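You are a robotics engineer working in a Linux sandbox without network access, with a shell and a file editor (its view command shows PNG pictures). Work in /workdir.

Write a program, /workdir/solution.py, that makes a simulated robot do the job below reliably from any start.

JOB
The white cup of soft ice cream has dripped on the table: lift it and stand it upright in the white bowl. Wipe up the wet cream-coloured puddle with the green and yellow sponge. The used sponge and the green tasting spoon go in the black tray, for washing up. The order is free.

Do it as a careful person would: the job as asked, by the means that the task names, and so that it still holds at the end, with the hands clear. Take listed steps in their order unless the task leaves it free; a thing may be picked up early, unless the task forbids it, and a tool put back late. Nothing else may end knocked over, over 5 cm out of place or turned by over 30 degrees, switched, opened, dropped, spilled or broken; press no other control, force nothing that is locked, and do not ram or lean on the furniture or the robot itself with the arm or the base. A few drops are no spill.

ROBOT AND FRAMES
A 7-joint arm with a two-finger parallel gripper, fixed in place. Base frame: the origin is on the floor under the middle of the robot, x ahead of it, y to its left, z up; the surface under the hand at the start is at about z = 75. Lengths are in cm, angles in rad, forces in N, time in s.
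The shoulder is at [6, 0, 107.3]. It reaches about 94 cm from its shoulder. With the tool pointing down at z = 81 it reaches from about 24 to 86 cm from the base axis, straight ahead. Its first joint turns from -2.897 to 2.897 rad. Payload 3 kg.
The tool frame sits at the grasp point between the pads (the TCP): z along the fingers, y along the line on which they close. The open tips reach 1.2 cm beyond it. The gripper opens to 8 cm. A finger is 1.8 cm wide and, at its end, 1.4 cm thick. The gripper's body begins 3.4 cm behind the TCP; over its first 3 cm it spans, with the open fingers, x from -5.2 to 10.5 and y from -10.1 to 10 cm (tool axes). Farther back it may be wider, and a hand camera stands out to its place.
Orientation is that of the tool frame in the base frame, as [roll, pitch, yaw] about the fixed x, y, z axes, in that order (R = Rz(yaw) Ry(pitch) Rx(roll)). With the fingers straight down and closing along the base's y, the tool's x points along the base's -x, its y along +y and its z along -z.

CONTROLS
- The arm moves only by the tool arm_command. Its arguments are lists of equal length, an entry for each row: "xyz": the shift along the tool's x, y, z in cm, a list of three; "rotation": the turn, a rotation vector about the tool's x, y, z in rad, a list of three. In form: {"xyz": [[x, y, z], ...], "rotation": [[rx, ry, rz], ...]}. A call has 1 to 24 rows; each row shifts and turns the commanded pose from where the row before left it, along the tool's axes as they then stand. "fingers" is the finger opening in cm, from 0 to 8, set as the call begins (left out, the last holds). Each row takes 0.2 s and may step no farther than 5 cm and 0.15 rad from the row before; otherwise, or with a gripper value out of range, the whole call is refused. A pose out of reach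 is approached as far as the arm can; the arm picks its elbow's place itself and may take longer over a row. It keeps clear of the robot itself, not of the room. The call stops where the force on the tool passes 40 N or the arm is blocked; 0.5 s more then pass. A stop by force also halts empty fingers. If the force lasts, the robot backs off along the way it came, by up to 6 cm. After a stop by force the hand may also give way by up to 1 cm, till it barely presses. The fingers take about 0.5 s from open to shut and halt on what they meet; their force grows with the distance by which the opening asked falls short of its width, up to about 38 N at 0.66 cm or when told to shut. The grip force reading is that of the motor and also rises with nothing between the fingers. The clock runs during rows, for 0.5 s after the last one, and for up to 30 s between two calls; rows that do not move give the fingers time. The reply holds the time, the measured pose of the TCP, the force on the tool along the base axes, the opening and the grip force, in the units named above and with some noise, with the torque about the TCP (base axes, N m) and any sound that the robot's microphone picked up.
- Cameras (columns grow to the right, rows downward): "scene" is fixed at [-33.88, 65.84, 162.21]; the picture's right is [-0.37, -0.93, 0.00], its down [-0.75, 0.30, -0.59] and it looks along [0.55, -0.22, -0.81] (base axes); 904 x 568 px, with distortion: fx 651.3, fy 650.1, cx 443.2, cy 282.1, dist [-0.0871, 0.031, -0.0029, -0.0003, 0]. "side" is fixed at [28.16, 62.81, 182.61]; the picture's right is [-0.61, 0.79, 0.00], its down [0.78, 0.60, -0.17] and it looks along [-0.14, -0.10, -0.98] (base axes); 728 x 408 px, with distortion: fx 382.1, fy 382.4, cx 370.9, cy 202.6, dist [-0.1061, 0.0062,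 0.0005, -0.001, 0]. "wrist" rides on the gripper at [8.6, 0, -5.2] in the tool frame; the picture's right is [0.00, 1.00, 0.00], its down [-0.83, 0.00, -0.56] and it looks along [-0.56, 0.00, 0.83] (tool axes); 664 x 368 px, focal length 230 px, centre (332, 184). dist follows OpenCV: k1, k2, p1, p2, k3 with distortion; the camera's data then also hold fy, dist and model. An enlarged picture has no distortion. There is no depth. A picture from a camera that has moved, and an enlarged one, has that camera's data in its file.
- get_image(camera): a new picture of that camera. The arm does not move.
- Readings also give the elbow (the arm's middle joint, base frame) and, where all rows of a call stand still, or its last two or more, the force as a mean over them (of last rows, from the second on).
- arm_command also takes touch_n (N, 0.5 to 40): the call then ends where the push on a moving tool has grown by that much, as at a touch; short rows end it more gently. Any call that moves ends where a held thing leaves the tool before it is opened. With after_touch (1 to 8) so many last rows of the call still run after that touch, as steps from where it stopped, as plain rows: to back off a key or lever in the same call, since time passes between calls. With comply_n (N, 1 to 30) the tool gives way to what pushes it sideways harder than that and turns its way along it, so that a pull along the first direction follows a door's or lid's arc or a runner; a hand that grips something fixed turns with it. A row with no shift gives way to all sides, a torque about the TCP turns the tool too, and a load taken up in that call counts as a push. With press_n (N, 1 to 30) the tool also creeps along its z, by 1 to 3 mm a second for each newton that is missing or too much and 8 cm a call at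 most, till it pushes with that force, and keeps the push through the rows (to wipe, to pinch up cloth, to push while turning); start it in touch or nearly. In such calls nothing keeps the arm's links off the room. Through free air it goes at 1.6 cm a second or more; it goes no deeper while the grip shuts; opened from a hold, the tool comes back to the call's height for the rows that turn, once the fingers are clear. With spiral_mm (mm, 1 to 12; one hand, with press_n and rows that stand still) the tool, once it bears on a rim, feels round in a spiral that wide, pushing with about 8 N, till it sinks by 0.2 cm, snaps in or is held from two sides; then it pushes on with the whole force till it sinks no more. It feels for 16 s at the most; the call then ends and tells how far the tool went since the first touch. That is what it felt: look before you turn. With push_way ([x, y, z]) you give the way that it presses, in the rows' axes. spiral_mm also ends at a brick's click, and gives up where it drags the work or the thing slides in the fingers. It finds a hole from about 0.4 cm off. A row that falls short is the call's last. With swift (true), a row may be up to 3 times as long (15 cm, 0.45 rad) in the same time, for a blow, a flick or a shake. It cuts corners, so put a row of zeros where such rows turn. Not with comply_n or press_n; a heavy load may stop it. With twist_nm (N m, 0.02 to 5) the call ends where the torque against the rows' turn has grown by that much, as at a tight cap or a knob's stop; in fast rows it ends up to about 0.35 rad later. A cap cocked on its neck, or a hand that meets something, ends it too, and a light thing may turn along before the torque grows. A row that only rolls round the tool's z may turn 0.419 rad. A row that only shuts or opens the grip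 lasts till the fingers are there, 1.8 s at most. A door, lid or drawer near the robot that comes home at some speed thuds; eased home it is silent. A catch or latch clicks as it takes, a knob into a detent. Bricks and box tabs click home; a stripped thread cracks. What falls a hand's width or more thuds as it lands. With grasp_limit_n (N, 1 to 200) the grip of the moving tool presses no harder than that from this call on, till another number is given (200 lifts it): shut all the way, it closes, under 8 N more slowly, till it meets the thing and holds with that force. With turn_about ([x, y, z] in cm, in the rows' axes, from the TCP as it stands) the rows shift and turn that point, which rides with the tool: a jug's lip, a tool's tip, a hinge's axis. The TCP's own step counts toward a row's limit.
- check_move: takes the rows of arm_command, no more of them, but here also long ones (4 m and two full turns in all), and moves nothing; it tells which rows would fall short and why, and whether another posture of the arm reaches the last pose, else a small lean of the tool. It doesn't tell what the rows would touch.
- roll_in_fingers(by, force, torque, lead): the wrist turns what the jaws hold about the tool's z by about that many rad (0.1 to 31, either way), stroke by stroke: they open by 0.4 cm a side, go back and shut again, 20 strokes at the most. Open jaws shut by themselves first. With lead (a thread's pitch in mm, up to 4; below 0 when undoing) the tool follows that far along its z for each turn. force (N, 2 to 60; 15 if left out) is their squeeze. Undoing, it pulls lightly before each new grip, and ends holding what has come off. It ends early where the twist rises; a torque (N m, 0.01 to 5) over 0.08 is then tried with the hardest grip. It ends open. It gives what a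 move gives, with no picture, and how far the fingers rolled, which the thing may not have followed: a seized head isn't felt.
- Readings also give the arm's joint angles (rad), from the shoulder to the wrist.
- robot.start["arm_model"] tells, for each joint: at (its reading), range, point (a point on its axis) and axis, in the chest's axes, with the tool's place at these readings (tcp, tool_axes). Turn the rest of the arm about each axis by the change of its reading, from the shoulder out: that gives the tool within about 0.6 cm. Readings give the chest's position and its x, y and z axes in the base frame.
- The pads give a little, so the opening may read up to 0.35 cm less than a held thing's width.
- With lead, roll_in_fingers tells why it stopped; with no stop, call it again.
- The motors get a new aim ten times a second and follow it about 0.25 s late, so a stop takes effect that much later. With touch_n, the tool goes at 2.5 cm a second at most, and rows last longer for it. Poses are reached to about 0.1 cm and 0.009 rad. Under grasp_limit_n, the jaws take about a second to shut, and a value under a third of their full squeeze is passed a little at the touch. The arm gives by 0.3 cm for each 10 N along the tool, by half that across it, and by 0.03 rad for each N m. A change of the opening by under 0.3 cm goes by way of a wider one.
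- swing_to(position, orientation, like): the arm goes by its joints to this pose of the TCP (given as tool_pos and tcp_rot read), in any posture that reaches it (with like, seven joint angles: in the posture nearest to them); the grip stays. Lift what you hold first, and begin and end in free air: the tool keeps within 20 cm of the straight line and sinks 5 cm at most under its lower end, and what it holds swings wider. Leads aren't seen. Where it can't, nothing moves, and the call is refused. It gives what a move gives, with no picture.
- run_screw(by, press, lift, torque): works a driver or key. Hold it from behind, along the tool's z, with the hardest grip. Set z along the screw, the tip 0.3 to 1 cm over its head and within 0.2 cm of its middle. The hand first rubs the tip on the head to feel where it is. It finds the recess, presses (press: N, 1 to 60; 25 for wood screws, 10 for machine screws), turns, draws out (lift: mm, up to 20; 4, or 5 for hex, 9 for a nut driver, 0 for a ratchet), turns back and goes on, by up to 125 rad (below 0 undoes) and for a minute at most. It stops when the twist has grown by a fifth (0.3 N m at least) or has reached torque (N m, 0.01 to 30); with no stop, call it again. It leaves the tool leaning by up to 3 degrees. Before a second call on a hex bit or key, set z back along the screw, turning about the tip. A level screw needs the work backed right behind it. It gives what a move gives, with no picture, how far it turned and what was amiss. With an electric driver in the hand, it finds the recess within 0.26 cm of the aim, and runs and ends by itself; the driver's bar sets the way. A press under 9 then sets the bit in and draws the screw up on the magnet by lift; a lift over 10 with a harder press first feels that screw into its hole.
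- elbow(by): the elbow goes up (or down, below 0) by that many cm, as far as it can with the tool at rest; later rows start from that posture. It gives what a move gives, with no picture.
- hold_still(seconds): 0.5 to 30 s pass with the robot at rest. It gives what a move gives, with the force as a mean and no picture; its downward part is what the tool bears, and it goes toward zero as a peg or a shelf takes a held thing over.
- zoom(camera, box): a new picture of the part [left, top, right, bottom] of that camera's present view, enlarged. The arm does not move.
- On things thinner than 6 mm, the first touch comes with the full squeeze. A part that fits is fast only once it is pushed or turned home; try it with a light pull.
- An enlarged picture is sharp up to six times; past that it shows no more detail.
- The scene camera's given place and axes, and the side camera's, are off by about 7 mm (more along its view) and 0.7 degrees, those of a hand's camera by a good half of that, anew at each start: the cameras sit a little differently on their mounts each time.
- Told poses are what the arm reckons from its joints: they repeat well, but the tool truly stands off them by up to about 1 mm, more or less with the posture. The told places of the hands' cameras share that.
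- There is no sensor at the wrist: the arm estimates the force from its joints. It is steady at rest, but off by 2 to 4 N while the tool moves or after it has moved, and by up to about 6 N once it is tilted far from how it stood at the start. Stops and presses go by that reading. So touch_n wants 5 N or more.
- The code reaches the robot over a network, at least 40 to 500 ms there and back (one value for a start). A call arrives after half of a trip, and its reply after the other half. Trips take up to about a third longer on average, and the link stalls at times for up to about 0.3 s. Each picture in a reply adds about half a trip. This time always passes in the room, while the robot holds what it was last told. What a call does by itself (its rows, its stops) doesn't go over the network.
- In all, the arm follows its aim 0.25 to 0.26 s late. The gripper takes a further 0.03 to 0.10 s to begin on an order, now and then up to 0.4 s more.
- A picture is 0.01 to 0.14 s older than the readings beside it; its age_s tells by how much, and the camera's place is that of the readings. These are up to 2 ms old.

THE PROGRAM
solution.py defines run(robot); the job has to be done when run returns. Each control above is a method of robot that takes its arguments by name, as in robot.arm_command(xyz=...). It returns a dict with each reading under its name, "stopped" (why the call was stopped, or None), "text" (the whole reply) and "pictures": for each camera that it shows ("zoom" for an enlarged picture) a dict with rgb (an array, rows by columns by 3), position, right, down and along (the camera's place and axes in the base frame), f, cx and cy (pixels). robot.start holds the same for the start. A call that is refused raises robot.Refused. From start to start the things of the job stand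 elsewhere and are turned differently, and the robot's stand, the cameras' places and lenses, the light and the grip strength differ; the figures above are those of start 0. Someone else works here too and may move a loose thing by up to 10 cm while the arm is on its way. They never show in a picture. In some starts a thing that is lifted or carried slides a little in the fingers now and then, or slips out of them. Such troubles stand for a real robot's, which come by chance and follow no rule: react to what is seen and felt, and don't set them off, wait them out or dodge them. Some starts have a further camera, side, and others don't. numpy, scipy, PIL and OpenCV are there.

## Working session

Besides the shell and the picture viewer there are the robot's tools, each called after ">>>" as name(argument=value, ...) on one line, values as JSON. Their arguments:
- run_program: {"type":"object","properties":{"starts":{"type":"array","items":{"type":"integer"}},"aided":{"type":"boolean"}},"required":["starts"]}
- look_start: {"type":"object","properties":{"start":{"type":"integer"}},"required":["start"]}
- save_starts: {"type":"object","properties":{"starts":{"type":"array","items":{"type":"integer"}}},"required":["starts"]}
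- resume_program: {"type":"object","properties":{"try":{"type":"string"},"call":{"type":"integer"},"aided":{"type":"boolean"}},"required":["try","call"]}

Start 0 reads:
time_s: 0.0
tool_pos: [38.37, 29.67, 101.19]
tcp_rot: [3.141, 0.0, -3.142]
contact_force: [0.0, 0.0, 0.0]
ft_torque: [0.0, 0.0, 0.0]
opening: 8.0
finger_force: 0.1
joint angles: [0.728, -0.248, 0.014, 2.508, 0.005, 0.881, 0.738]
elbow: [6.11, 0.28, 140.01]
chest position: [0.01, 0.01, 107.3]
chest axes: [[1.0, 0.0, 0.0], [0.0, 1.0, 0.0], [0.0, 0.0, 1.0]]
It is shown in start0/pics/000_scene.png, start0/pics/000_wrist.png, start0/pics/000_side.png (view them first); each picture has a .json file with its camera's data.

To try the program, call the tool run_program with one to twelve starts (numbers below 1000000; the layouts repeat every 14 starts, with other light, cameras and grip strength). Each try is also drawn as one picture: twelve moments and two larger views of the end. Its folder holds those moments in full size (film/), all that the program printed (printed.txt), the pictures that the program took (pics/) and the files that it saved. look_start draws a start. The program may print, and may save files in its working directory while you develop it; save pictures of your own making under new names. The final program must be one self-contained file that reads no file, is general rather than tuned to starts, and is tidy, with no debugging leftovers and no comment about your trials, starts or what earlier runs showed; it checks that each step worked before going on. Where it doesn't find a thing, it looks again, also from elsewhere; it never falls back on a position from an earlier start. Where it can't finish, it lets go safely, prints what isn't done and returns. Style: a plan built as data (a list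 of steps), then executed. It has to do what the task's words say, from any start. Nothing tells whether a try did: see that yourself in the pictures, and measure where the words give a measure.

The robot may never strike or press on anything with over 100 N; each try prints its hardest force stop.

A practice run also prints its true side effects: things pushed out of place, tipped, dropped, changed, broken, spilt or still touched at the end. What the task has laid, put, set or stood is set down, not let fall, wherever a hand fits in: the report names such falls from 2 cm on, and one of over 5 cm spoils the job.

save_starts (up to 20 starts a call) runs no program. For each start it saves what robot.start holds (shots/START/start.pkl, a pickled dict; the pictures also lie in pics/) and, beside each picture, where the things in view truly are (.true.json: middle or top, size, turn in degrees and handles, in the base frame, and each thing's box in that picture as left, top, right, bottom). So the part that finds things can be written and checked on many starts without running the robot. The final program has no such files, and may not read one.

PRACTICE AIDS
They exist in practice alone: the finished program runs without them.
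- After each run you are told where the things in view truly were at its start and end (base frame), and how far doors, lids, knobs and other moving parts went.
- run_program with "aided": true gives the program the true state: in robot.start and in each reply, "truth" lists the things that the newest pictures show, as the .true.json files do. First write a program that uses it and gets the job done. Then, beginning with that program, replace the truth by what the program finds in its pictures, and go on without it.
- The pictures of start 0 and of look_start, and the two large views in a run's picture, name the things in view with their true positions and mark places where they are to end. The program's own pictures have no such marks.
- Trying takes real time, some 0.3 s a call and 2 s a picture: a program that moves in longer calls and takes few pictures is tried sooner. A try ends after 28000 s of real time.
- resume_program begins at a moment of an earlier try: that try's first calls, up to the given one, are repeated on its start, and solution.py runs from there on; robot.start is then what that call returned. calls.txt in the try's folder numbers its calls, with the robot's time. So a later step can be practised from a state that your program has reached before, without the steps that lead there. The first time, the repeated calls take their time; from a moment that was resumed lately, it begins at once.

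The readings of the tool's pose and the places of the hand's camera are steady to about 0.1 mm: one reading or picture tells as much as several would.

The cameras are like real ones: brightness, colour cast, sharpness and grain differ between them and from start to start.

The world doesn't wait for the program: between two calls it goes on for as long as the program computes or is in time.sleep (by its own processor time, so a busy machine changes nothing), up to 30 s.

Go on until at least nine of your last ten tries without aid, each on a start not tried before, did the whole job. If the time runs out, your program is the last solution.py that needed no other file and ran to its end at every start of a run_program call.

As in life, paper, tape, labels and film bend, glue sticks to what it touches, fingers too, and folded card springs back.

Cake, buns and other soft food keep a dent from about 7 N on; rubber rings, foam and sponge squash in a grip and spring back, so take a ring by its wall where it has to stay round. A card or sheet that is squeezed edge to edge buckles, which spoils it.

```bash
cd /workdir; ls -laR . | head -50; cat start0/pics/*.json; nproc; free -g; python3 -c "import numpy, scipy, cv2, PIL; print(numpy.__version__, scipy.__version__, cv2.__version__, PIL.__version__)"; python3 --version
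```

```text
.:
total 16
drwxr-xr-x  4 agent agent 4096 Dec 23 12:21 .
drwxr-xr-x 22 root  root  4096 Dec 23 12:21 ..
drwxr-xr-x  2 agent agent 4096 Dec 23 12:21 pics
drwxr-xr-x  3 agent agent 4096 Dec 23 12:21 start0

./pics:
total 8
drwxr-xr-x 2 agent agent 4096 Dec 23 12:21 .
drwxr-xr-x 4 agent agent 4096 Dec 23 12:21 ..

./start0:
total 12
drwxr-xr-x 3 agent agent 4096 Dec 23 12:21 .
drwxr-xr-x 4 agent agent 4096 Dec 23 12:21 ..
drwxr-xr-x 2 agent agent 4096 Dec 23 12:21 pics

./start0/pics:
total 1744
drwxr-xr-x 2 agent agent   4096 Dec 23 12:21 .
drwxr-xr-x 3 agent agent   4096 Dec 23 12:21 ..
-rw-r--r-- 1 agent agent    277 Jan  1  1970 000_scene.json
-rw-r--r-- 1 agent agent 813679 Jan  1  1970 000_scene.png
-rw-r--r-- 1 agent agent    272 Jan  1  1970 000_side.json
-rw-r--r-- 1 agent agent 538578 Jan  1  1970 000_side.png
-rw-r--r-- 1 agent agent    193 Jan  1  1970 000_wrist.json
-rw-r--r-- 1 agent agent 406016 Jan  1  1970 000_wrist.png
{"position": [-33.88, 65.84, 162.21], "right": [-0.3713, -0.9285, 0.0], "down": [-0.7494, 0.2997, -0.5904], "along": [0.5482, -0.2192, -0.8071], "f": 651.3, "cx": 443.2, "cy": 282.1, "fy": 650.1, "dist": [-0.0871, 0.031, -0.0029, -0.0003, 0], "model": "radial", "age_s": 0.056}{"position": [28.16, 62.81, 182.61], "right": [-0.6078, 0.7941, 0.0], "down": [0.7821, 0.5987, -0.1728], "along": [-0.1372, -0.105, -0.985], "f": 382.1, "cx": 370.9, "cy": 202.6, "fy": 382.4, "dist": [-0.1061, 0.0062, 0.0005, -0.001, 0], "model": "radial", "age_s": 0.021}{"position": [29.86, 29.69, 106.5], "right": [-0.0017, 1.0, -0.0002], "down": [0.8268, 0.0016, 0.5625], "along": [0.5625, 0.0008, -0.8268], "f": 230.4, "cx": 332.0, "cy": 184.0, "age_s": 0.045}2
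               total        used        free      shared  buff/cache   available
Mem:               3           0           3           0           0           3
Swap:              0           0           0
2.3.5 1.16.1 4.12.0 12.3.0
Python 3.13.15
```

View /workdir/start0/pics/000_scene.png

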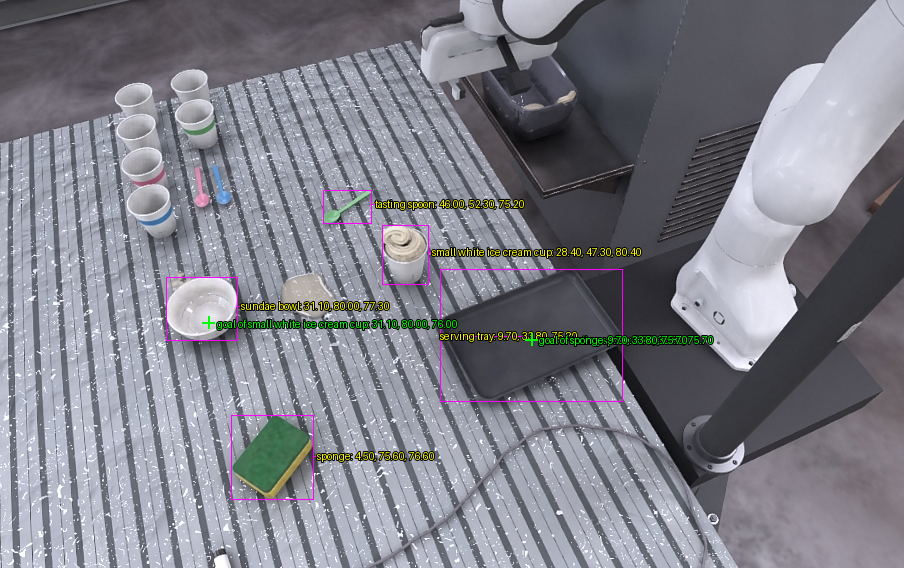

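View /workdir/start0/pics/000_wrist.png

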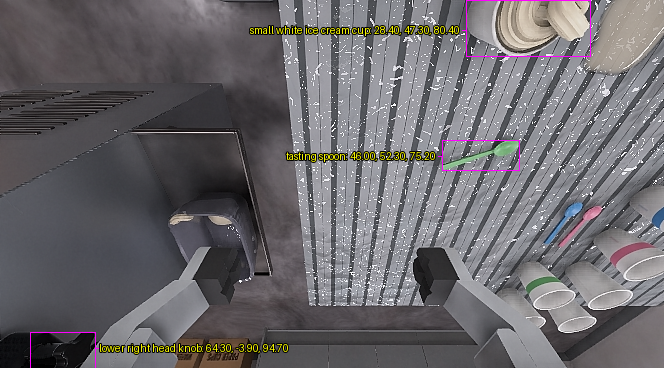

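View /workdir/start0/pics/000_side.png

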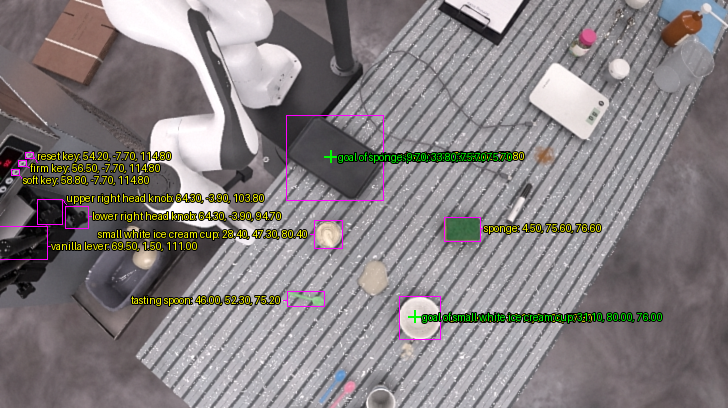

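>>> save_starts(starts=[0,1,2,3,4,5,6,7,8,9,10,11,12,13])

```text
shots/0: start.pkl, pics/000_scene.true.json, pics/000_wrist.true.json, pics/000_side.true.json
shots/1: start.pkl, pics/000_scene.true.json, pics/000_wrist.true.json, pics/000_side.true.json
shots/2: start.pkl, pics/000_scene.true.json, pics/000_wrist.true.json, pics/000_side.true.json
shots/3: start.pkl, pics/000_scene.true.json, pics/000_wrist.true.json, pics/000_side.true.json
shots/4: start.pkl, pics/000_scene.true.json, pics/000_wrist.true.json, pics/000_side.true.json
shots/5: start.pkl, pics/000_scene.true.json, pics/000_wrist.true.json, pics/000_side.true.json
shots/6: start.pkl, pics/000_scene.true.json, pics/000_wrist.true.json, pics/000_side.true.json
shots/7: start.pkl, pics/000_scene.true.json, pics/000_wrist.true.json, pics/000_side.true.json
shots/8: start.pkl, pics/000_scene.true.json, pics/000_wrist.true.json, pics/000_side.true.json
shots/9: start.pkl, pics/000_scene.true.json, pics/000_wrist.true.json, pics/000_side.true.json
shots/10: start.pkl, pics/000_scene.true.json, pics/000_wrist.true.json, pics/000_side.true.json
shots/11: start.pkl, pics/000_scene.true.json, pics/000_wrist.true.json, pics/000_side.true.json
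shots/12: start.pkl, pics/000_scene.true.json, pics/000_wrist.true.json, pics/000_side.true.json
shots/13: start.pkl, pics/000_scene.true.json, pics/000_wrist.true.json, pics/000_side.true.json
```

```bash
cd /workdir; ls -R shots/0; cat shots/0/pics/000_scene.true.json; echo; cat shots/0/pics/000_side.true.json; echo; python3 -c "
import pickle
d=pickle.load(open('shots/0/start.pkl','rb'))
for k,v in d.items():
    if k=='pictures':
        for c,p in v.items(): print(c,{a:(b if a!='rgb' else b.shape) for a,b in p.items()})
    else: print(k,repr(v))
"
```

```text
shots/0:
pics
start.pkl

shots/0/pics:
000_scene.json
000_scene.png
000_scene.true.json
000_side.json
000_side.png
000_side.true.json
000_wrist.json
000_wrist.png
000_wrist.true.json
{"time_s": 0.0, "things": [{"name": "small white ice cream cup", "centre": [28.4, 47.3, 80.4], "size": [6.9, 6.9, 10.8], "yaw": -133.0, "tilt": 0, "foot_top_z": [75.0, 85.8], "box": [382, 225, 428, 284]}, {"name": "sundae bowl", "centre": [31.1, 80.0, 77.3], "size": [11.0, 10.7, 4.6], "yaw": -39.0, "tilt": 0, "foot_top_z": [75.0, 79.6], "box": [166, 277, 237, 340]}, {"name": "tasting spoon", "centre": [46.0, 52.3, 75.2], "size": [10.8, 2.5, 0.5], "yaw": 113.0, "tilt": 0, "foot_top_z": [75.0, 75.5], "box": [323, 190, 371, 223]}, {"name": "serving tray", "centre": [9.7, 33.8, 75.8], "size": [16.0, 25.0, 1.6], "yaw": -177.0, "tilt": 0, "foot_top_z": [75.0, 76.6], "box": [440, 269, 622, 401]}, {"name": "sponge", "centre": [4.5, 75.6, 76.6], "corners": [[4.8, 70.2, 75.3], [9.6, 73.8, 75.3], [4.3, 81.0, 76.7], [-0.6, 77.4, 75.3]], "top_z": 78.2, "box": [231, 415, 313, 499]}, {"name": "upper right head knob", "centre": [64.3, -3.9, 103.8], "handles": [[64.3, -2.9, 103.8]], "moves": "turns", "axis": [0.0, 1.0, 0.0], "pivot": [64.3, -2.7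, 103.8], "now": 0.0, "shut_open": [0.0, 180.0]}, {"name": "reset key", "centre": [54.2, -7.7, 114.8], "handles": [[54.2, -7.5, 114.8]], "moves": "slides", "axis": [0.0, -1.0, 0.0], "now": -0.0, "shut_open": [0.0, 0.2]}, {"name": "lower right head knob", "centre": [64.3, -3.9, 94.7], "handles": [[64.3, -2.9, 94.7]], "moves": "turns", "axis": [0.0, 1.0, 0.0], "pivot": [64.3, -2.7, 94.7], "now": 0.0, "shut_open": [0.0, 180.0]}, {"name": "vanilla lever", "centre": [69.5, 1.5, 111.0], "handles": [[69.5, 3.2, 114.7]], "moves": "turns", "axis": [-1.0, 0.0, 0.0], "pivot": [69.5, -2.4, 102.6], "now": -0.0, "shut_open": [0.0, 40.0]}, {"name": "firm key", "centre": [56.5, -7.7, 114.8], "handles": [[56.5, -7.5, 114.8]], "moves": "slides", "axis": [0.0, -1.0, 0.0], "now": -0.0, "shut_open": [0.0, 0.2]}, {"name": "soft key", "centre": [58.8, -7.7, 114.8], "handles": [[58.8, -7.5, 114.8]], "moves": "slides", "axis": [0.0, -1.0, 0.0], "now": -0.0, "shut_open": [0.0, 0.2]}]}
{"time_s": 0.0, "things": [{"name": "small white ice cream cup", "centre": [28.4, 47.3, 80.4], "size": [6.9, 6.9, 10.8], "yaw": -133.0, "tilt": 0, "foot_top_z": [75.0, 85.8], "box": [314, 220, 342, 248]}, {"name": "sundae bowl", "centre": [31.1, 80.0, 77.3], "size": [11.0, 10.7, 4.6], "yaw": -39.0, "tilt": 0, "foot_top_z": [75.0, 79.6], "box": [399, 296, 440, 339]}, {"name": "tasting spoon", "centre": [46.0, 52.3, 75.2], "size": [10.8, 2.5, 0.5], "yaw": 113.0, "tilt": 0, "foot_top_z": [75.0, 75.5], "box": [287, 291, 324, 306]}, {"name": "serving tray", "centre": [9.7, 33.8, 75.8], "size": [16.0, 25.0, 1.6], "yaw": -177.0, "tilt": 0, "foot_top_z": [75.0, 76.6], "box": [286, 115, 383, 200]}, {"name": "sponge", "centre": [4.5, 75.6, 76.6], "corners": [[4.8, 70.2, 75.3], [9.6, 73.8, 75.3], [4.3, 81.0, 76.7], [-0.6, 77.4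, 75.3]], "top_z": 78.2, "box": [444, 217, 480, 241]}, {"name": "upper right head knob", "centre": [64.3, -3.9, 103.8], "handles": [[64.3, -2.9, 103.8]], "moves": "turns", "axis": [0.0, 1.0, 0.0], "pivot": [64.3, -2.7, 103.8], "now": 0.0, "shut_open": [0.0, 180.0], "box": [37, 199, 62, 224]}, {"name": "reset key", "centre": [54.2, -7.7, 114.8], "handles": [[54.2, -7.5, 114.8]], "moves": "slides", "axis": [0.0, -1.0, 0.0], "now": -0.0, "shut_open": [0.0, 0.2], "box": [25, 152, 33, 158]}, {"name": "lower right head knob", "centre": [64.3, -3.9, 94.7], "handles": [[64.3, -2.9, 94.7]], "moves": "turns", "axis": [0.0, 1.0, 0.0], "pivot": [64.3, -2.7, 94.7], "now": 0.0, "shut_open": [0.0, 180.0], "box": [65, 206, 88, 228]}, {"name": "vanilla lever", "centre": [69.5, 1.5, 111.0], "handles": [[69.5, 3.2, 114.7]], "moves": "turns", "axis": [-1.0, 0.0, 0.0], "pivot": [69.5, -2.4, 102.6], "now": -0.0, "shut_open": [0.0, 40.0], "box": [-5, 226, 47, 259]}, {"name": "firm key", "centre": [56.5, -7.7, 114.8], "handles": [[56.5, -7.5, 114.8]], "moves": "slides", "axis": [0.0, -1.0, 0.0], "now": -0.0, "shut_open": [0.0, 0.2], "box": [18, 160, 26, 166]}, {"name": "soft key", "centre": [58.8, -7.7, 114.8], "handles": [[58.8, -7.5, 114.8]], "moves": "slides", "axis": [0.0, -1.0, 0.0], "now": -0.0, "shut_open": [0.0, 0.2], "box": [11, 169, 19, 175]}]}
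stopped None
text 'time_s: 0.0\ntool_pos: [38.37, 29.67, 101.19]\ntcp_rot: [3.141, 0.0, -3.142]\ncontact_force: [0.0, 0.0, 0.0]\nft_torque: [0.0, 0.0, 0.0]\nopening: 8.0\nfinger_force: 0.1\njoint angles: [0.728, -0.248, 0.014, 2.508, 0.005, 0.881, 0.738]\nelbow: [6.11, 0.28, 140.01]\nchest position: [0.01, 0.01, 107.3]\nchest axes: [[1.0, 0.0, 0.0], [0.0, 1.0, 0.0], [0.0, 0.0, 1.0]]'
time_s 0.0
tool_pos [38.37, 29.67, 101.19]
tcp_rot [3.141, 0.0, -3.142]
contact_force [0.0, 0.0, 0.0]
ft_torque [0.0, 0.0, 0.0]
opening 8.0
finger_force 0.1
joint angles [0.728, -0.248, 0.014, 2.508, 0.005, 0.881, 0.738]
elbow [6.11, 0.28, 140.01]
chest position [0.01, 0.01, 107.3]
chest axes [[1.0, 0.0, 0.0], [0.0, 1.0, 0.0], [0.0, 0.0, 1.0]]
scene {'position': array([-33.88,  65.84, 162.21]), 'right': array([-0.3713, -0.9285,  0.    ]), 'down': array([-0.7494,  0.2997, -0.5904]), 'along': array([ 0.5482, -0.2192, -0.8071]), 'f': 651.3, 'cx': 443.2, 'cy': 282.1, 'fy': 650.1, 'dist': array([-0.0871,  0.031 , -0.0029, -0.0003,  0.    ]), 'model': 'radial', 'age_s': 0.056, 'rgb': (568, 904, 3)}
wrist {'position': array([ 29.86,  29.69, 106.5 ]), 'right': array([-1.7e-03,  1.0e+00, -2.0e-04]), 'down': array([0.8268, 0.0016, 0.5625]), 'along': array([ 5.625e-01,  8.000e-04, -8.268e-01]), 'f': 230.4, 'cx': 332.0, 'cy': 184.0, 'age_s': 0.045, 'rgb': (368, 664, 3)}
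side {'position': array([ 28.16,  62.81, 182.61]), 'right': array([-0.6078,  0.7941,  0.    ]), 'down': array([ 0.7821,  0.5987, -0.1728]), 'along': array([-0.1372, -0.105 , -0.985 ]), 'f': 382.1, 'cx': 370.9, 'cy': 202.6, 'fy': 382.4, 'dist': array([-0.1061,  0.0062,  0.0005, -0.001 ,  0.    ]), 'model': 'radial', 'age_s': 0.021, 'rgb': (408, 728, 3)}
arm_model {'at': [0.7271, -0.24749, 0.01414, 2.50786, 0.00454, 0.88174, 0.73758], 'range': [[-2.86234, 2.86234], [-1.72788, 1.72788], [-2.86234, 2.86234], [0.10472, 3.03687], [-2.86234, 2.86234], [-0.57596, 3.12414], [-3.64774, 2.07694]], 'point': [[6.0, 0.0, 0.0], [6.0, 0.0, 0.0], [0.22, -5.15, 30.64], [6.11, 0.26, 32.66], [31.89, 23.75, 14.59], [31.89, 23.75, 14.59], [38.39, 29.67, 3.89]], 'axis': [[0.0, 0.0, 1.0], [-0.6647, 0.7471, 0.0], [-0.183, -0.1629, 0.9695], [-0.675, 0.7378, -0.0035], [0.5707, 0.5191, -0.6362], [-0.6728, 0.7398, 0.0], [-0.0005, -0.0004, -1.0]], 'slides': [False, False, False, False, False, False, False], 'tcp': [38.39, 29.66, -6.11], 'tool_axes': [[-1.0, -0.0005, 0.0005], [-0.0005, 1.0, -0.0004], [-0.0005, -0.0004, -1.0]]}
```

```bash
cd /workdir; cat > show_truth.py <<'E'
import json,pickle,sys,numpy as np
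for s in map(int,sys.argv[1:]):
    d=pickle.load(open(f'shots/{s}/start.pkl','rb'))
    print('---',s,d['tool_pos'],d['tcp_rot'],d['joint angles'],d['chest position'],{c:(np.round(p['position']).tolist(),p['rgb'].shape[:2],p['f']) for c,p in d['pictures'].items()})
    seen={}
    for c in d['pictures']:
        for t in json.load(open(f'shots/{s}/pics/000_{c}.true.json'))['things']:
            seen.setdefault(t['name'],t)
    for n,t in seen.items():
        if 'moves' in t:
            if 'lever' in n: print('   ',n,t['centre'])
            continue
        print('   ',n,{k:v for k,v in t.items() if k not in('name','box')})
E
python3 show_truth.py 0 1 2 3 4 5 6 7 8 9 10 11 12 13
cat > montage.py <<'E'
import sys,cv2,numpy as np
out=sys.argv[1]; cols=int(sys.argv[2]); w=int(sys.argv[3])
ims=[]
for f in sys.argv[4:]:
    im=cv2.imread(f)
    if im is None: continue
    im=cv2.resize(im,(w,int(im.shape[0]*w/im.shape[1])),interpolation=cv2.INTER_AREA if im.shape[1]>w else cv2.INTER_CUBIC)
    cv2.putText(im,f[-28:],(4,14),0,0.45,(0,255,255),1)
    ims.append(im)
h=max(i.shape[0] for i in ims)
ims=[np.pad(i,((0,h-i.shape[0]),(0,0),(0,0))) for i in ims]
while len(ims)%cols: ims.append(np.zeros_like(ims[0]))
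cv2.imwrite(out,np.vstack([np.hstack(ims[i:i+cols]) for i in range(0,len(ims),cols)]))
E
mkdir -p v; python3 montage.py v/a.png 2 900 shots/{1,2,3,4,5,6}/pics/000_scene.png;  python3 montage.py v/b.png 2 900 shots/{7,8,9,10,11,12,13}/pics/000_scene.png
```

```text
--- 0 [38.37, 29.67, 101.19] [3.141, 0.0, -3.142] [0.728, -0.248, 0.014, 2.508, 0.005, 0.881, 0.738] [0.01, 0.01, 107.3] {'scene': ([-34.0, 66.0, 162.0], (568, 904), 651.3), 'wrist': ([30.0, 30.0, 106.0], (368, 664), 230.4), 'side': ([28.0, 63.0, 183.0], (408, 728), 382.1)}
    small white ice cream cup {'centre': [28.4, 47.3, 80.4], 'size': [6.9, 6.9, 10.8], 'yaw': -133.0, 'tilt': 0, 'foot_top_z': [75.0, 85.8]}
    sundae bowl {'centre': [31.1, 80.0, 77.3], 'size': [11.0, 10.7, 4.6], 'yaw': -39.0, 'tilt': 0, 'foot_top_z': [75.0, 79.6]}
    tasting spoon {'centre': [46.0, 52.3, 75.2], 'size': [10.8, 2.5, 0.5], 'yaw': 113.0, 'tilt': 0, 'foot_top_z': [75.0, 75.5]}
    serving tray {'centre': [9.7, 33.8, 75.8], 'size': [16.0, 25.0, 1.6], 'yaw': -177.0, 'tilt': 0, 'foot_top_z': [75.0, 76.6]}
    sponge {'centre': [4.5, 75.6, 76.6], 'corners': [[4.8, 70.2, 75.3], [9.6, 73.8, 75.3], [4.3, 81.0, 76.7], [-0.6, 77.4, 75.3]], 'top_z': 78.2}
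    vanilla lever [69.5, 1.5, 111.0]
--- 1 [1.14, 49.22, 110.26] [-3.138, 0.0, -3.14] [0.885, -0.246, 0.733, 2.187, 0.18, 1.148, 1.527] [-0.01, -0.02, 107.29] {'scene': ([74.0, 76.0, 161.0], (568, 904), 553.7), 'wrist': ([-7.0, 49.0, 116.0], (368, 664), 230.4), 'side': ([16.0, 88.0, 176.0], (408, 728), 433.8)}
    small white ice cream cup {'centre': [39.5, 49.6, 80.4], 'size': [6.9, 6.9, 10.8], 'yaw': 73.0, 'tilt': 0, 'foot_top_z': [75.0, 85.8]}
    sundae bowl {'centre': [37.8, 83.0, 77.3], 'size': [11.0, 10.7, 4.6], 'yaw': 26.0, 'tilt': 0, 'foot_top_z': [75.0, 79.6]}
    tasting spoon {'centre': [47.0, 50.2, 75.2], 'size': [10.8, 2.5, 0.5], 'yaw': -95.0, 'tilt': 0, 'foot_top_z': [75.0, 75.5]}
    serving tray {'centre': [18.7, 48.8, 75.8], 'size': [16.0, 25.0, 1.6], 'yaw': -88.0, 'tilt': 0, 'foot_top_z': [75.0, 76.6]}
    sponge {'centre': [4.4, 74.7, 76.6], 'corners': [[3.7, 69.4, 75.3], [9.6, 76.1, 76.7], [5.1, 80.1, 75.3], [-0.8, 73.3, 75.3]], 'top_z': 78.2}
    grey data lead {'centre': [-19.5, 47.1, 75.2], 'corners': [[-28.3, 26.7, 75.2], [-9.7, 28.9, 75.2], [-16.0, 75.5, 75.2], [-34.0, 73.0, 75.2]], 'top_z': 75.2}
--- 2 [47.39, 18.15, 109.02] [3.14, 0.0, 3.138] [0.401, -0.302, 0.012, 2.347, 0.005, 1.096, 0.412] [-0.01, 0.0, 107.28] {'scene': ([-35.0, 91.0, 146.0], (568, 904), 713.3), 'wrist': ([39.0, 18.0, 114.0], (368, 664), 230.4), 'side': ([47.0, 36.0, 180.0], (408, 728), 513.4)}
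    small white ice cream cup {'centre': [30.3, 45.5, 80.4], 'size': [6.9, 6.9, 10.8], 'yaw': 89.0, 'tilt': 0, 'foot_top_z': [75.0, 85.8]}
    sundae bowl {'centre': [45.2, 80.6, 77.3], 'size': [11.0, 10.7, 4.6], 'yaw': 133.0, 'tilt': 0, 'foot_top_z': [75.0, 79.6]}
    tasting spoon {'centre': [42.4, 33.3, 75.2], 'size': [10.8, 2.5, 0.5], 'yaw': 43.0, 'tilt': 0, 'foot_top_z': [75.0, 75.5]}
    serving tray {'centre': [13.2, 53.5, 75.8], 'size': [16.0, 25.0, 1.6], 'yaw': -12.0, 'tilt': 0, 'foot_top_z': [75.0, 76.6]}
    sponge {'centre': [21.3, 75.1, 76.6], 'corners': [[18.8, 70.3, 75.3], [24.8, 71.0, 75.3], [23.8, 79.9, 76.7], [17.9, 79.2, 75.3]], 'top_z': 78.2}
    vanilla lever [74.5, 1.5, 111.0]
    twist lever [80.7, 1.5, 111.0]
    chocolate lever [87.0, 1.5, 111.0]
--- 3 [43.92, 19.96, 107.37] [-3.141, -0.002, 3.141] [0.478, -0.36, 0.005, 2.445, 0.002, 1.058, 0.482] [-0.0, 0.0, 107.3] {'scene': ([32.0, 114.0, 157.0], (568, 904), 585.7), 'wrist': ([35.0, 20.0, 113.0], (368, 664), 230.4), 'side': ([35.0, 38.0, 182.0], (408, 728), 478.2)}
    small white ice cream cup {'centre': [48.1, 44.9, 80.4], 'size': [6.9, 6.9, 10.8], 'yaw': 6.0, 'tilt': 0, 'foot_top_z': [75.0, 85.8]}
    sundae bowl {'centre': [48.1, 60.6, 77.3], 'size': [11.0, 10.7, 4.6], 'yaw': 170.0, 'tilt': 0, 'foot_top_z': [75.0, 79.6]}
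    tasting spoon {'centre': [26.2, 37.7, 75.2], 'size': [10.8, 2.5, 0.5], 'yaw': -52.0, 'tilt': 0, 'foot_top_z': [75.0, 75.5]}
    serving tray {'centre': [6.8, 41.4, 75.8], 'size': [16.0, 25.0, 1.6], 'yaw': 170.0, 'tilt': 0, 'foot_top_z': [75.0, 76.6]}
    sponge {'centre': [16.7, 80.2, 76.6], 'corners': [[12.3, 77.1, 75.3], [21.2, 77.2, 76.7], [21.2, 83.2, 75.3], [12.2, 83.1, 75.3]], 'top_z': 78.2}
    vanilla lever [69.5, 1.5, 111.0]
    twist lever [75.7, 1.5, 111.0]
    chocolate lever [82.0, 1.5, 111.0]
--- 4 [3.02, 45.59, 110.94] [-3.141, 0.0, -3.141] [1.03, -0.358, 0.552, 2.292, 0.201, 1.166, 1.473] [-0.03, 0.01, 107.28] {'scene': ([44.0, 7.0, 157.0], (568, 904), 666.0), 'wrist': ([-5.0, 46.0, 116.0], (368, 664), 230.4), 'side': ([52.0, 67.0, 208.0], (408, 728), 513.4)}
    small white ice cream cup {'centre': [33.7, 49.0, 80.4], 'size': [6.9, 6.9, 10.8], 'yaw': 79.0, 'tilt': 0, 'foot_top_z': [75.0, 85.8]}
    sundae bowl {'centre': [32.3, 81.7, 77.3], 'size': [11.0, 10.7, 4.6], 'yaw': -28.0, 'tilt': 0, 'foot_top_z': [75.0, 79.6]}
    tasting spoon {'centre': [43.7, 51.7, 75.2], 'size': [10.8, 2.5, 0.5], 'yaw': -54.0, 'tilt': 0, 'foot_top_z': [75.0, 75.5]}
    serving tray {'centre': [8.6, 53.2, 75.8], 'size': [16.0, 25.0, 1.6], 'yaw': -91.0, 'tilt': 0, 'foot_top_z': [75.0, 76.6]}
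    sponge {'centre': [10.5, 76.4, 76.6], 'corners': [[12.5, 71.4, 76.7], [15.9, 76.3, 75.3], [8.6, 81.4, 75.3], [5.1, 76.5, 75.3]], 'top_z': 78.2}
    grey data lead {'centre': [-19.5, 47.1, 75.2], 'corners': [[-28.3, 26.7, 75.2], [-9.6, 28.9, 75.2], [-16.0, 75.5, 75.2], [-34.0, 73.0, 75.2]], 'top_z': 75.2}
--- 5 [-0.19, 48.53, 109.91] [3.14, -0.002, 3.141] [0.759, -0.312, 0.869, 2.21, 0.262, 1.148, 1.492] [0.01, 0.0, 107.29] {'scene': ([89.0, 24.0, 138.0], (568, 904), 658.7), 'wrist': ([-9.0, 48.0, 115.0], (368, 664), 230.4), 'side': ([50.0, 78.0, 175.0], (408, 728), 383.4)}
    small white ice cream cup {'centre': [43.0, 61.9, 80.4], 'size': [6.9, 6.9, 10.8], 'yaw': -121.0, 'tilt': 0, 'foot_top_z': [75.0, 85.8]}
    sundae bowl {'centre': [36.8, 82.8, 77.3], 'size': [11.0, 10.7, 4.6], 'yaw': -143.0, 'tilt': 0, 'foot_top_z': [75.0, 79.6]}
    tasting spoon {'centre': [47.5, 50.1, 75.2], 'size': [10.8, 2.5, 0.5], 'yaw': -44.0, 'tilt': 0, 'foot_top_z': [75.0, 75.5]}
    serving tray {'centre': [6.8, 53.3, 75.8], 'size': [16.0, 25.0, 1.6], 'yaw': 6.0, 'tilt': 0, 'foot_top_z': [75.0, 76.6]}
    sponge {'centre': [10.3, 76.0, 76.6], 'corners': [[8.7, 70.9, 76.7], [15.7, 76.4, 77.9], [12.0, 81.1, 75.3], [5.0, 75.6, 75.3]], 'top_z': 78.2}
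    grey data lead {'centre': [-19.5, 47.1, 75.2], 'corners': [[-28.3, 26.7, 75.2], [-9.6, 28.9, 75.2], [-16.0, 75.5, 75.2], [-34.0, 73.0, 75.2]], 'top_z': 75.2}
--- 6 [2.31, 43.21, 109.43] [3.142, -0.002, 3.14] [1.007, -0.442, 0.59, 2.386, 0.265, 1.145, 1.438] [-0.01, 0.01, 107.32] {'scene': ([64.0, 2.0, 143.0], (568, 904), 632.7), 'wrist': ([-6.0, 43.0, 115.0], (368, 664), 230.4), 'side': ([43.0, 72.0, 176.0], (408, 728), 405.9)}
    small white ice cream cup {'centre': [47.2, 62.5, 80.4], 'size': [6.9, 6.9, 10.8], 'yaw': 35.0, 'tilt': 0, 'foot_top_z': [75.0, 85.8]}
    sundae bowl {'centre': [38.3, 82.9, 77.3], 'size': [11.0, 10.7, 4.6], 'yaw': -55.0, 'tilt': 0, 'foot_top_z': [75.0, 79.6]}
    tasting spoon {'centre': [48.0, 50.1, 75.2], 'size': [10.8, 2.5, 0.5], 'yaw': -117.0, 'tilt': 0, 'foot_top_z': [75.0, 75.5]}
    serving tray {'centre': [15.7, 50.3, 75.8], 'size': [16.0, 25.0, 1.6], 'yaw': -122.0, 'tilt': 0, 'foot_top_z': [75.0, 76.6]}
    sponge {'centre': [5.9, 80.2, 76.6], 'corners': [[5.4, 74.8, 75.3], [11.1, 81.7, 75.3], [6.5, 85.6, 76.7], [0.8, 78.7, 77.9]], 'top_z': 78.2}
    grey data lead {'centre': [-14.5, 52.1, 75.2], 'corners': [[-23.3, 31.7, 75.2], [-4.6, 33.9, 75.2], [-11.0, 80.5, 75.2], [-29.0, 78.0, 75.2]], 'top_z': 75.2}
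--- 7 [-4.92, 38.35, 101.73] [3.141, 0.0, 3.14] [1.36, -0.431, 0.485, 2.616, 0.246, 0.929, 1.658] [-0.0, 0.0, 107.3] {'scene': ([72.0, 77.0, 159.0], (568, 904), 591.7), 'wrist': ([-14.0, 38.0, 107.0], (368, 664), 230.4), 'side': ([17.0, 54.0, 180.0], (408, 728), 363.4)}
    small white ice cream cup {'centre': [47.5, 58.1, 80.4], 'size': [6.9, 6.9, 10.8], 'yaw': -91.0, 'tilt': 0, 'foot_top_z': [75.0, 85.8]}
    sundae bowl {'centre': [30.8, 76.9, 77.3], 'size': [11.0, 10.7, 4.6], 'yaw': 8.0, 'tilt': 0, 'foot_top_z': [75.0, 79.6]}
    tasting spoon {'centre': [46.1, 46.0, 75.2], 'size': [10.8, 2.5, 0.5], 'yaw': -123.0, 'tilt': 0, 'foot_top_z': [75.0, 75.5]}
    serving tray {'centre': [10.4, 39.5, 75.8], 'size': [16.0, 25.0, 1.6], 'yaw': 179.0, 'tilt': 0, 'foot_top_z': [75.0, 76.6]}
    sponge {'centre': [6.2, 75.5, 76.6], 'corners': [[4.3, 70.5, 76.7], [11.6, 75.6, 77.9], [8.2, 80.5, 75.3], [0.8, 75.4, 75.3]], 'top_z': 78.2}
    grey data lead {'centre': [-19.5, 47.1, 75.2], 'corners': [[-28.3, 26.7, 75.2], [-9.6, 28.9, 75.2], [-16.0, 75.5, 75.2], [-34.0, 73.0, 75.2]], 'top_z': 75.2}
--- 8 [9.2, 43.1, 107.64] [3.138, -0.002, 3.141] [1.262, -0.363, 0.22, 2.433, 0.091, 1.063, 1.422] [-0.02, -0.01, 107.31] {'scene': ([91.0, 71.0, 143.0], (568, 904), 687.5), 'wrist': ([0.0, 43.0, 113.0], (368, 664), 230.4), 'side': ([39.0, 23.0, 173.0], (408, 728), 510.2)}
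    small white ice cream cup {'centre': [41.7, 64.4, 80.4], 'size': [6.9, 6.9, 10.8], 'yaw': -180.0, 'tilt': 0, 'foot_top_z': [75.0, 85.8]}
    sundae bowl {'centre': [37.1, 75.4, 77.3], 'size': [11.0, 10.7, 4.6], 'yaw': -90.0, 'tilt': 0, 'foot_top_z': [75.0, 79.6]}
    tasting spoon {'centre': [44.8, 47.5, 75.2], 'size': [10.8, 2.5, 0.5], 'yaw': -63.0, 'tilt': 0, 'foot_top_z': [75.0, 75.5]}
    serving tray {'centre': [18.7, 38.7, 75.8], 'size': [16.0, 25.0, 1.6], 'yaw': -66.0, 'tilt': 0, 'foot_top_z': [75.0, 76.6]}
    sponge {'centre': [21.3, 79.3, 76.6], 'corners': [[25.1, 75.4, 75.3], [26.3, 81.3, 75.3], [17.6, 83.1, 76.7], [16.3, 77.3, 75.3]], 'top_z': 78.2}
    grey data lead {'centre': [-19.5, 47.1, 75.2], 'corners': [[-28.3, 26.7, 75.2], [-9.6, 28.9, 75.2], [-16.0, 75.5, 75.2], [-34.0, 73.0, 75.2]], 'top_z': 75.2}
--- 9 [14.39, 38.41, 107.69] [-3.14, 0.0, 3.141] [1.33, -0.478, 0.024, 2.538, 0.012, 1.082, 1.346] [0.0, -0.01, 107.3] {'scene': ([83.0, 69.0, 155.0], (568, 904), 649.8), 'wrist': ([6.0, 38.0, 113.0], (368, 664), 230.4), 'side': ([-23.0, 62.0, 208.0], (408, 728), 513.4)}
    small white ice cream cup {'centre': [42.7, 64.4, 80.4], 'size': [6.9, 6.9, 10.8], 'yaw': 175.0, 'tilt': 0, 'foot_top_z': [75.0, 85.8]}
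    sundae bowl {'centre': [22.6, 78.1, 77.3], 'size': [11.0, 10.7, 4.6], 'yaw': 95.0, 'tilt': 0, 'foot_top_z': [75.0, 79.6]}
    tasting spoon {'centre': [42.8, 48.3, 75.2], 'size': [10.8, 2.5, 0.5], 'yaw': -35.0, 'tilt': 0, 'foot_top_z': [75.0, 75.5]}
    serving tray {'centre': [11.7, 35.1, 75.8], 'size': [16.0, 25.0, 1.6], 'yaw': 55.0, 'tilt': 0, 'foot_top_z': [75.0, 76.6]}
    sponge {'centre': [6.2, 82.0, 76.6], 'corners': [[7.9, 76.9, 75.3], [11.6, 81.5, 75.3], [4.6, 87.1, 76.7], [0.9, 82.4, 75.3]], 'top_z': 78.2}
--- 10 [21.71, 43.51, 103.92] [-3.142, 0.0, -3.141] [1.21, -0.216, 0.014, 2.4, 0.003, 0.958, 1.222] [-0.0, -0.01, 107.31] {'scene': ([-1.0, 106.0, 148.0], (568, 904), 557.5), 'wrist': ([13.0, 44.0, 109.0], (368, 664), 230.4), 'side': ([47.0, 89.0, 201.0], (408, 728), 513.4)}
    small white ice cream cup {'centre': [29.3, 47.0, 80.4], 'size': [6.9, 6.9, 10.8], 'yaw': 106.0, 'tilt': 0, 'foot_top_z': [75.0, 85.8]}
    sundae bowl {'centre': [47.0, 59.5, 77.3], 'size': [11.0, 10.7, 4.6], 'yaw': 7.0, 'tilt': 0, 'foot_top_z': [75.0, 79.6]}
    tasting spoon {'centre': [29.0, 36.9, 75.2], 'size': [10.8, 2.5, 0.5], 'yaw': -38.0, 'tilt': 0, 'foot_top_z': [75.0, 75.5]}
    serving tray {'centre': [12.0, 51.9, 75.8], 'size': [16.0, 25.0, 1.6], 'yaw': -170.0, 'tilt': 0, 'foot_top_z': [75.0, 76.6]}
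    sponge {'centre': [5.5, 76.5, 76.6], 'corners': [[4.8, 71.2, 75.3], [10.7, 77.9, 76.7], [6.2, 81.8, 75.3], [0.3, 75.1, 75.3]], 'top_z': 78.2}
--- 11 [34.0, 44.5, 104.32] [3.14, 0.0, -3.142] [1.009, -0.035, 0.0, 2.187, 0.0, 0.99, 1.009] [0.0, 0.01, 107.3] {'scene': ([-23.0, 36.0, 163.0], (568, 904), 580.3), 'wrist': ([25.0, 44.0, 109.0], (368, 664), 230.4), 'side': ([-19.0, 79.0, 204.0], (408, 728), 513.4)}
    small white ice cream cup {'centre': [31.3, 47.4, 80.4], 'size': [6.9, 6.9, 10.8], 'yaw': 84.0, 'tilt': 0, 'foot_top_z': [75.0, 85.8]}
    sundae bowl {'centre': [33.9, 80.0, 77.3], 'size': [11.0, 10.7, 4.6], 'yaw': -27.0, 'tilt': 0, 'foot_top_z': [75.0, 79.6]}
    tasting spoon {'centre': [43.7, 52.3, 75.2], 'size': [10.8, 2.5, 0.5], 'yaw': -80.0, 'tilt': 0, 'foot_top_z': [75.0, 75.5]}
    serving tray {'centre': [7.4, 54.9, 75.8], 'size': [16.0, 25.0, 1.6], 'yaw': 171.0, 'tilt': 0, 'foot_top_z': [75.0, 76.6]}
    sponge {'centre': [5.4, 77.5, 76.6], 'corners': [[6.6, 72.2, 75.3], [10.7, 76.6, 76.7], [4.2, 82.8, 77.9], [0.1, 78.4, 76.7]], 'top_z': 78.2}
--- 12 [13.04, 40.34, 106.66] [-3.139, 0.0, 3.141] [1.37, -0.415, 0.026, 2.512, 0.012, 1.045, 1.389] [-0.0, 0.01, 107.29] {'scene': ([-37.0, 75.0, 150.0], (568, 904), 648.8), 'wrist': ([4.0, 40.0, 112.0], (368, 664), 230.4), 'side': ([12.0, 99.0, 206.0], (408, 728), 513.4)}
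    small white ice cream cup {'centre': [43.7, 49.4, 80.4], 'size': [6.9, 6.9, 10.8], 'yaw': -60.0, 'tilt': 0, 'foot_top_z': [75.0, 85.8]}
    sundae bowl {'centre': [48.7, 64.9, 77.3], 'size': [11.0, 10.7, 4.6], 'yaw': -3.0, 'tilt': 0, 'foot_top_z': [75.0, 79.6]}
    tasting spoon {'centre': [30.0, 51.4, 75.2], 'size': [10.8, 2.5, 0.5], 'yaw': 165.0, 'tilt': 0, 'foot_top_z': [75.0, 75.5]}
    serving tray {'centre': [6.9, 47.6, 75.8], 'size': [16.0, 25.0, 1.6], 'yaw': -175.0, 'tilt': 0, 'foot_top_z': [75.0, 76.6]}
    sponge {'centre': [13.3, 78.3, 76.6], 'corners': [[9.9, 74.2, 75.3], [18.5, 76.7, 76.7], [16.8, 82.4, 75.3], [8.2, 79.9, 75.3]], 'top_z': 78.2}
--- 13 [-14.15, 46.41, 111.4] [-3.142, 0.0, 3.141] [1.391, -0.183, 0.557, 2.133, 0.105, 1.168, 1.899] [0.01, -0.0, 107.31] {'scene': ([18.0, 118.0, 156.0], (568, 904), 702.7), 'wrist': ([-23.0, 47.0, 117.0], (368, 664), 230.4), 'side': ([17.0, 54.0, 186.0], (408, 728), 513.4)}
    small white ice cream cup {'centre': [20.8, 56.5, 80.4], 'size': [6.9, 6.9, 10.8], 'yaw': -32.0, 'tilt': 0, 'foot_top_z': [75.0, 85.8]}
    sundae bowl {'centre': [50.9, 72.2, 77.3], 'size': [11.0, 10.7, 4.6], 'yaw': 172.0, 'tilt': 0, 'foot_top_z': [75.0, 79.6]}
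    tasting spoon {'centre': [44.7, 36.7, 75.2], 'size': [10.8, 2.5, 0.5], 'yaw': -67.0, 'tilt': 0, 'foot_top_z': [75.0, 75.5]}
    serving tray {'centre': [13.2, 42.1, 75.8], 'size': [16.0, 25.0, 1.6], 'yaw': -90.0, 'tilt': 0, 'foot_top_z': [75.0, 76.6]}
    sponge {'centre': [13.8, 68.6, 76.6], 'corners': [[16.8, 64.1, 75.3], [19.1, 69.6, 75.3], [10.8, 73.1, 76.7], [8.5, 67.6, 75.3]], 'top_z': 78.2}
    grey data lead {'centre': [-14.5, 47.1, 75.2], 'corners': [[-23.3, 26.7, 75.2], [-4.7, 28.9, 75.2], [-11.0, 75.5, 75.2], [-29.0, 73.0, 75.2]], 'top_z': 75.2}
```

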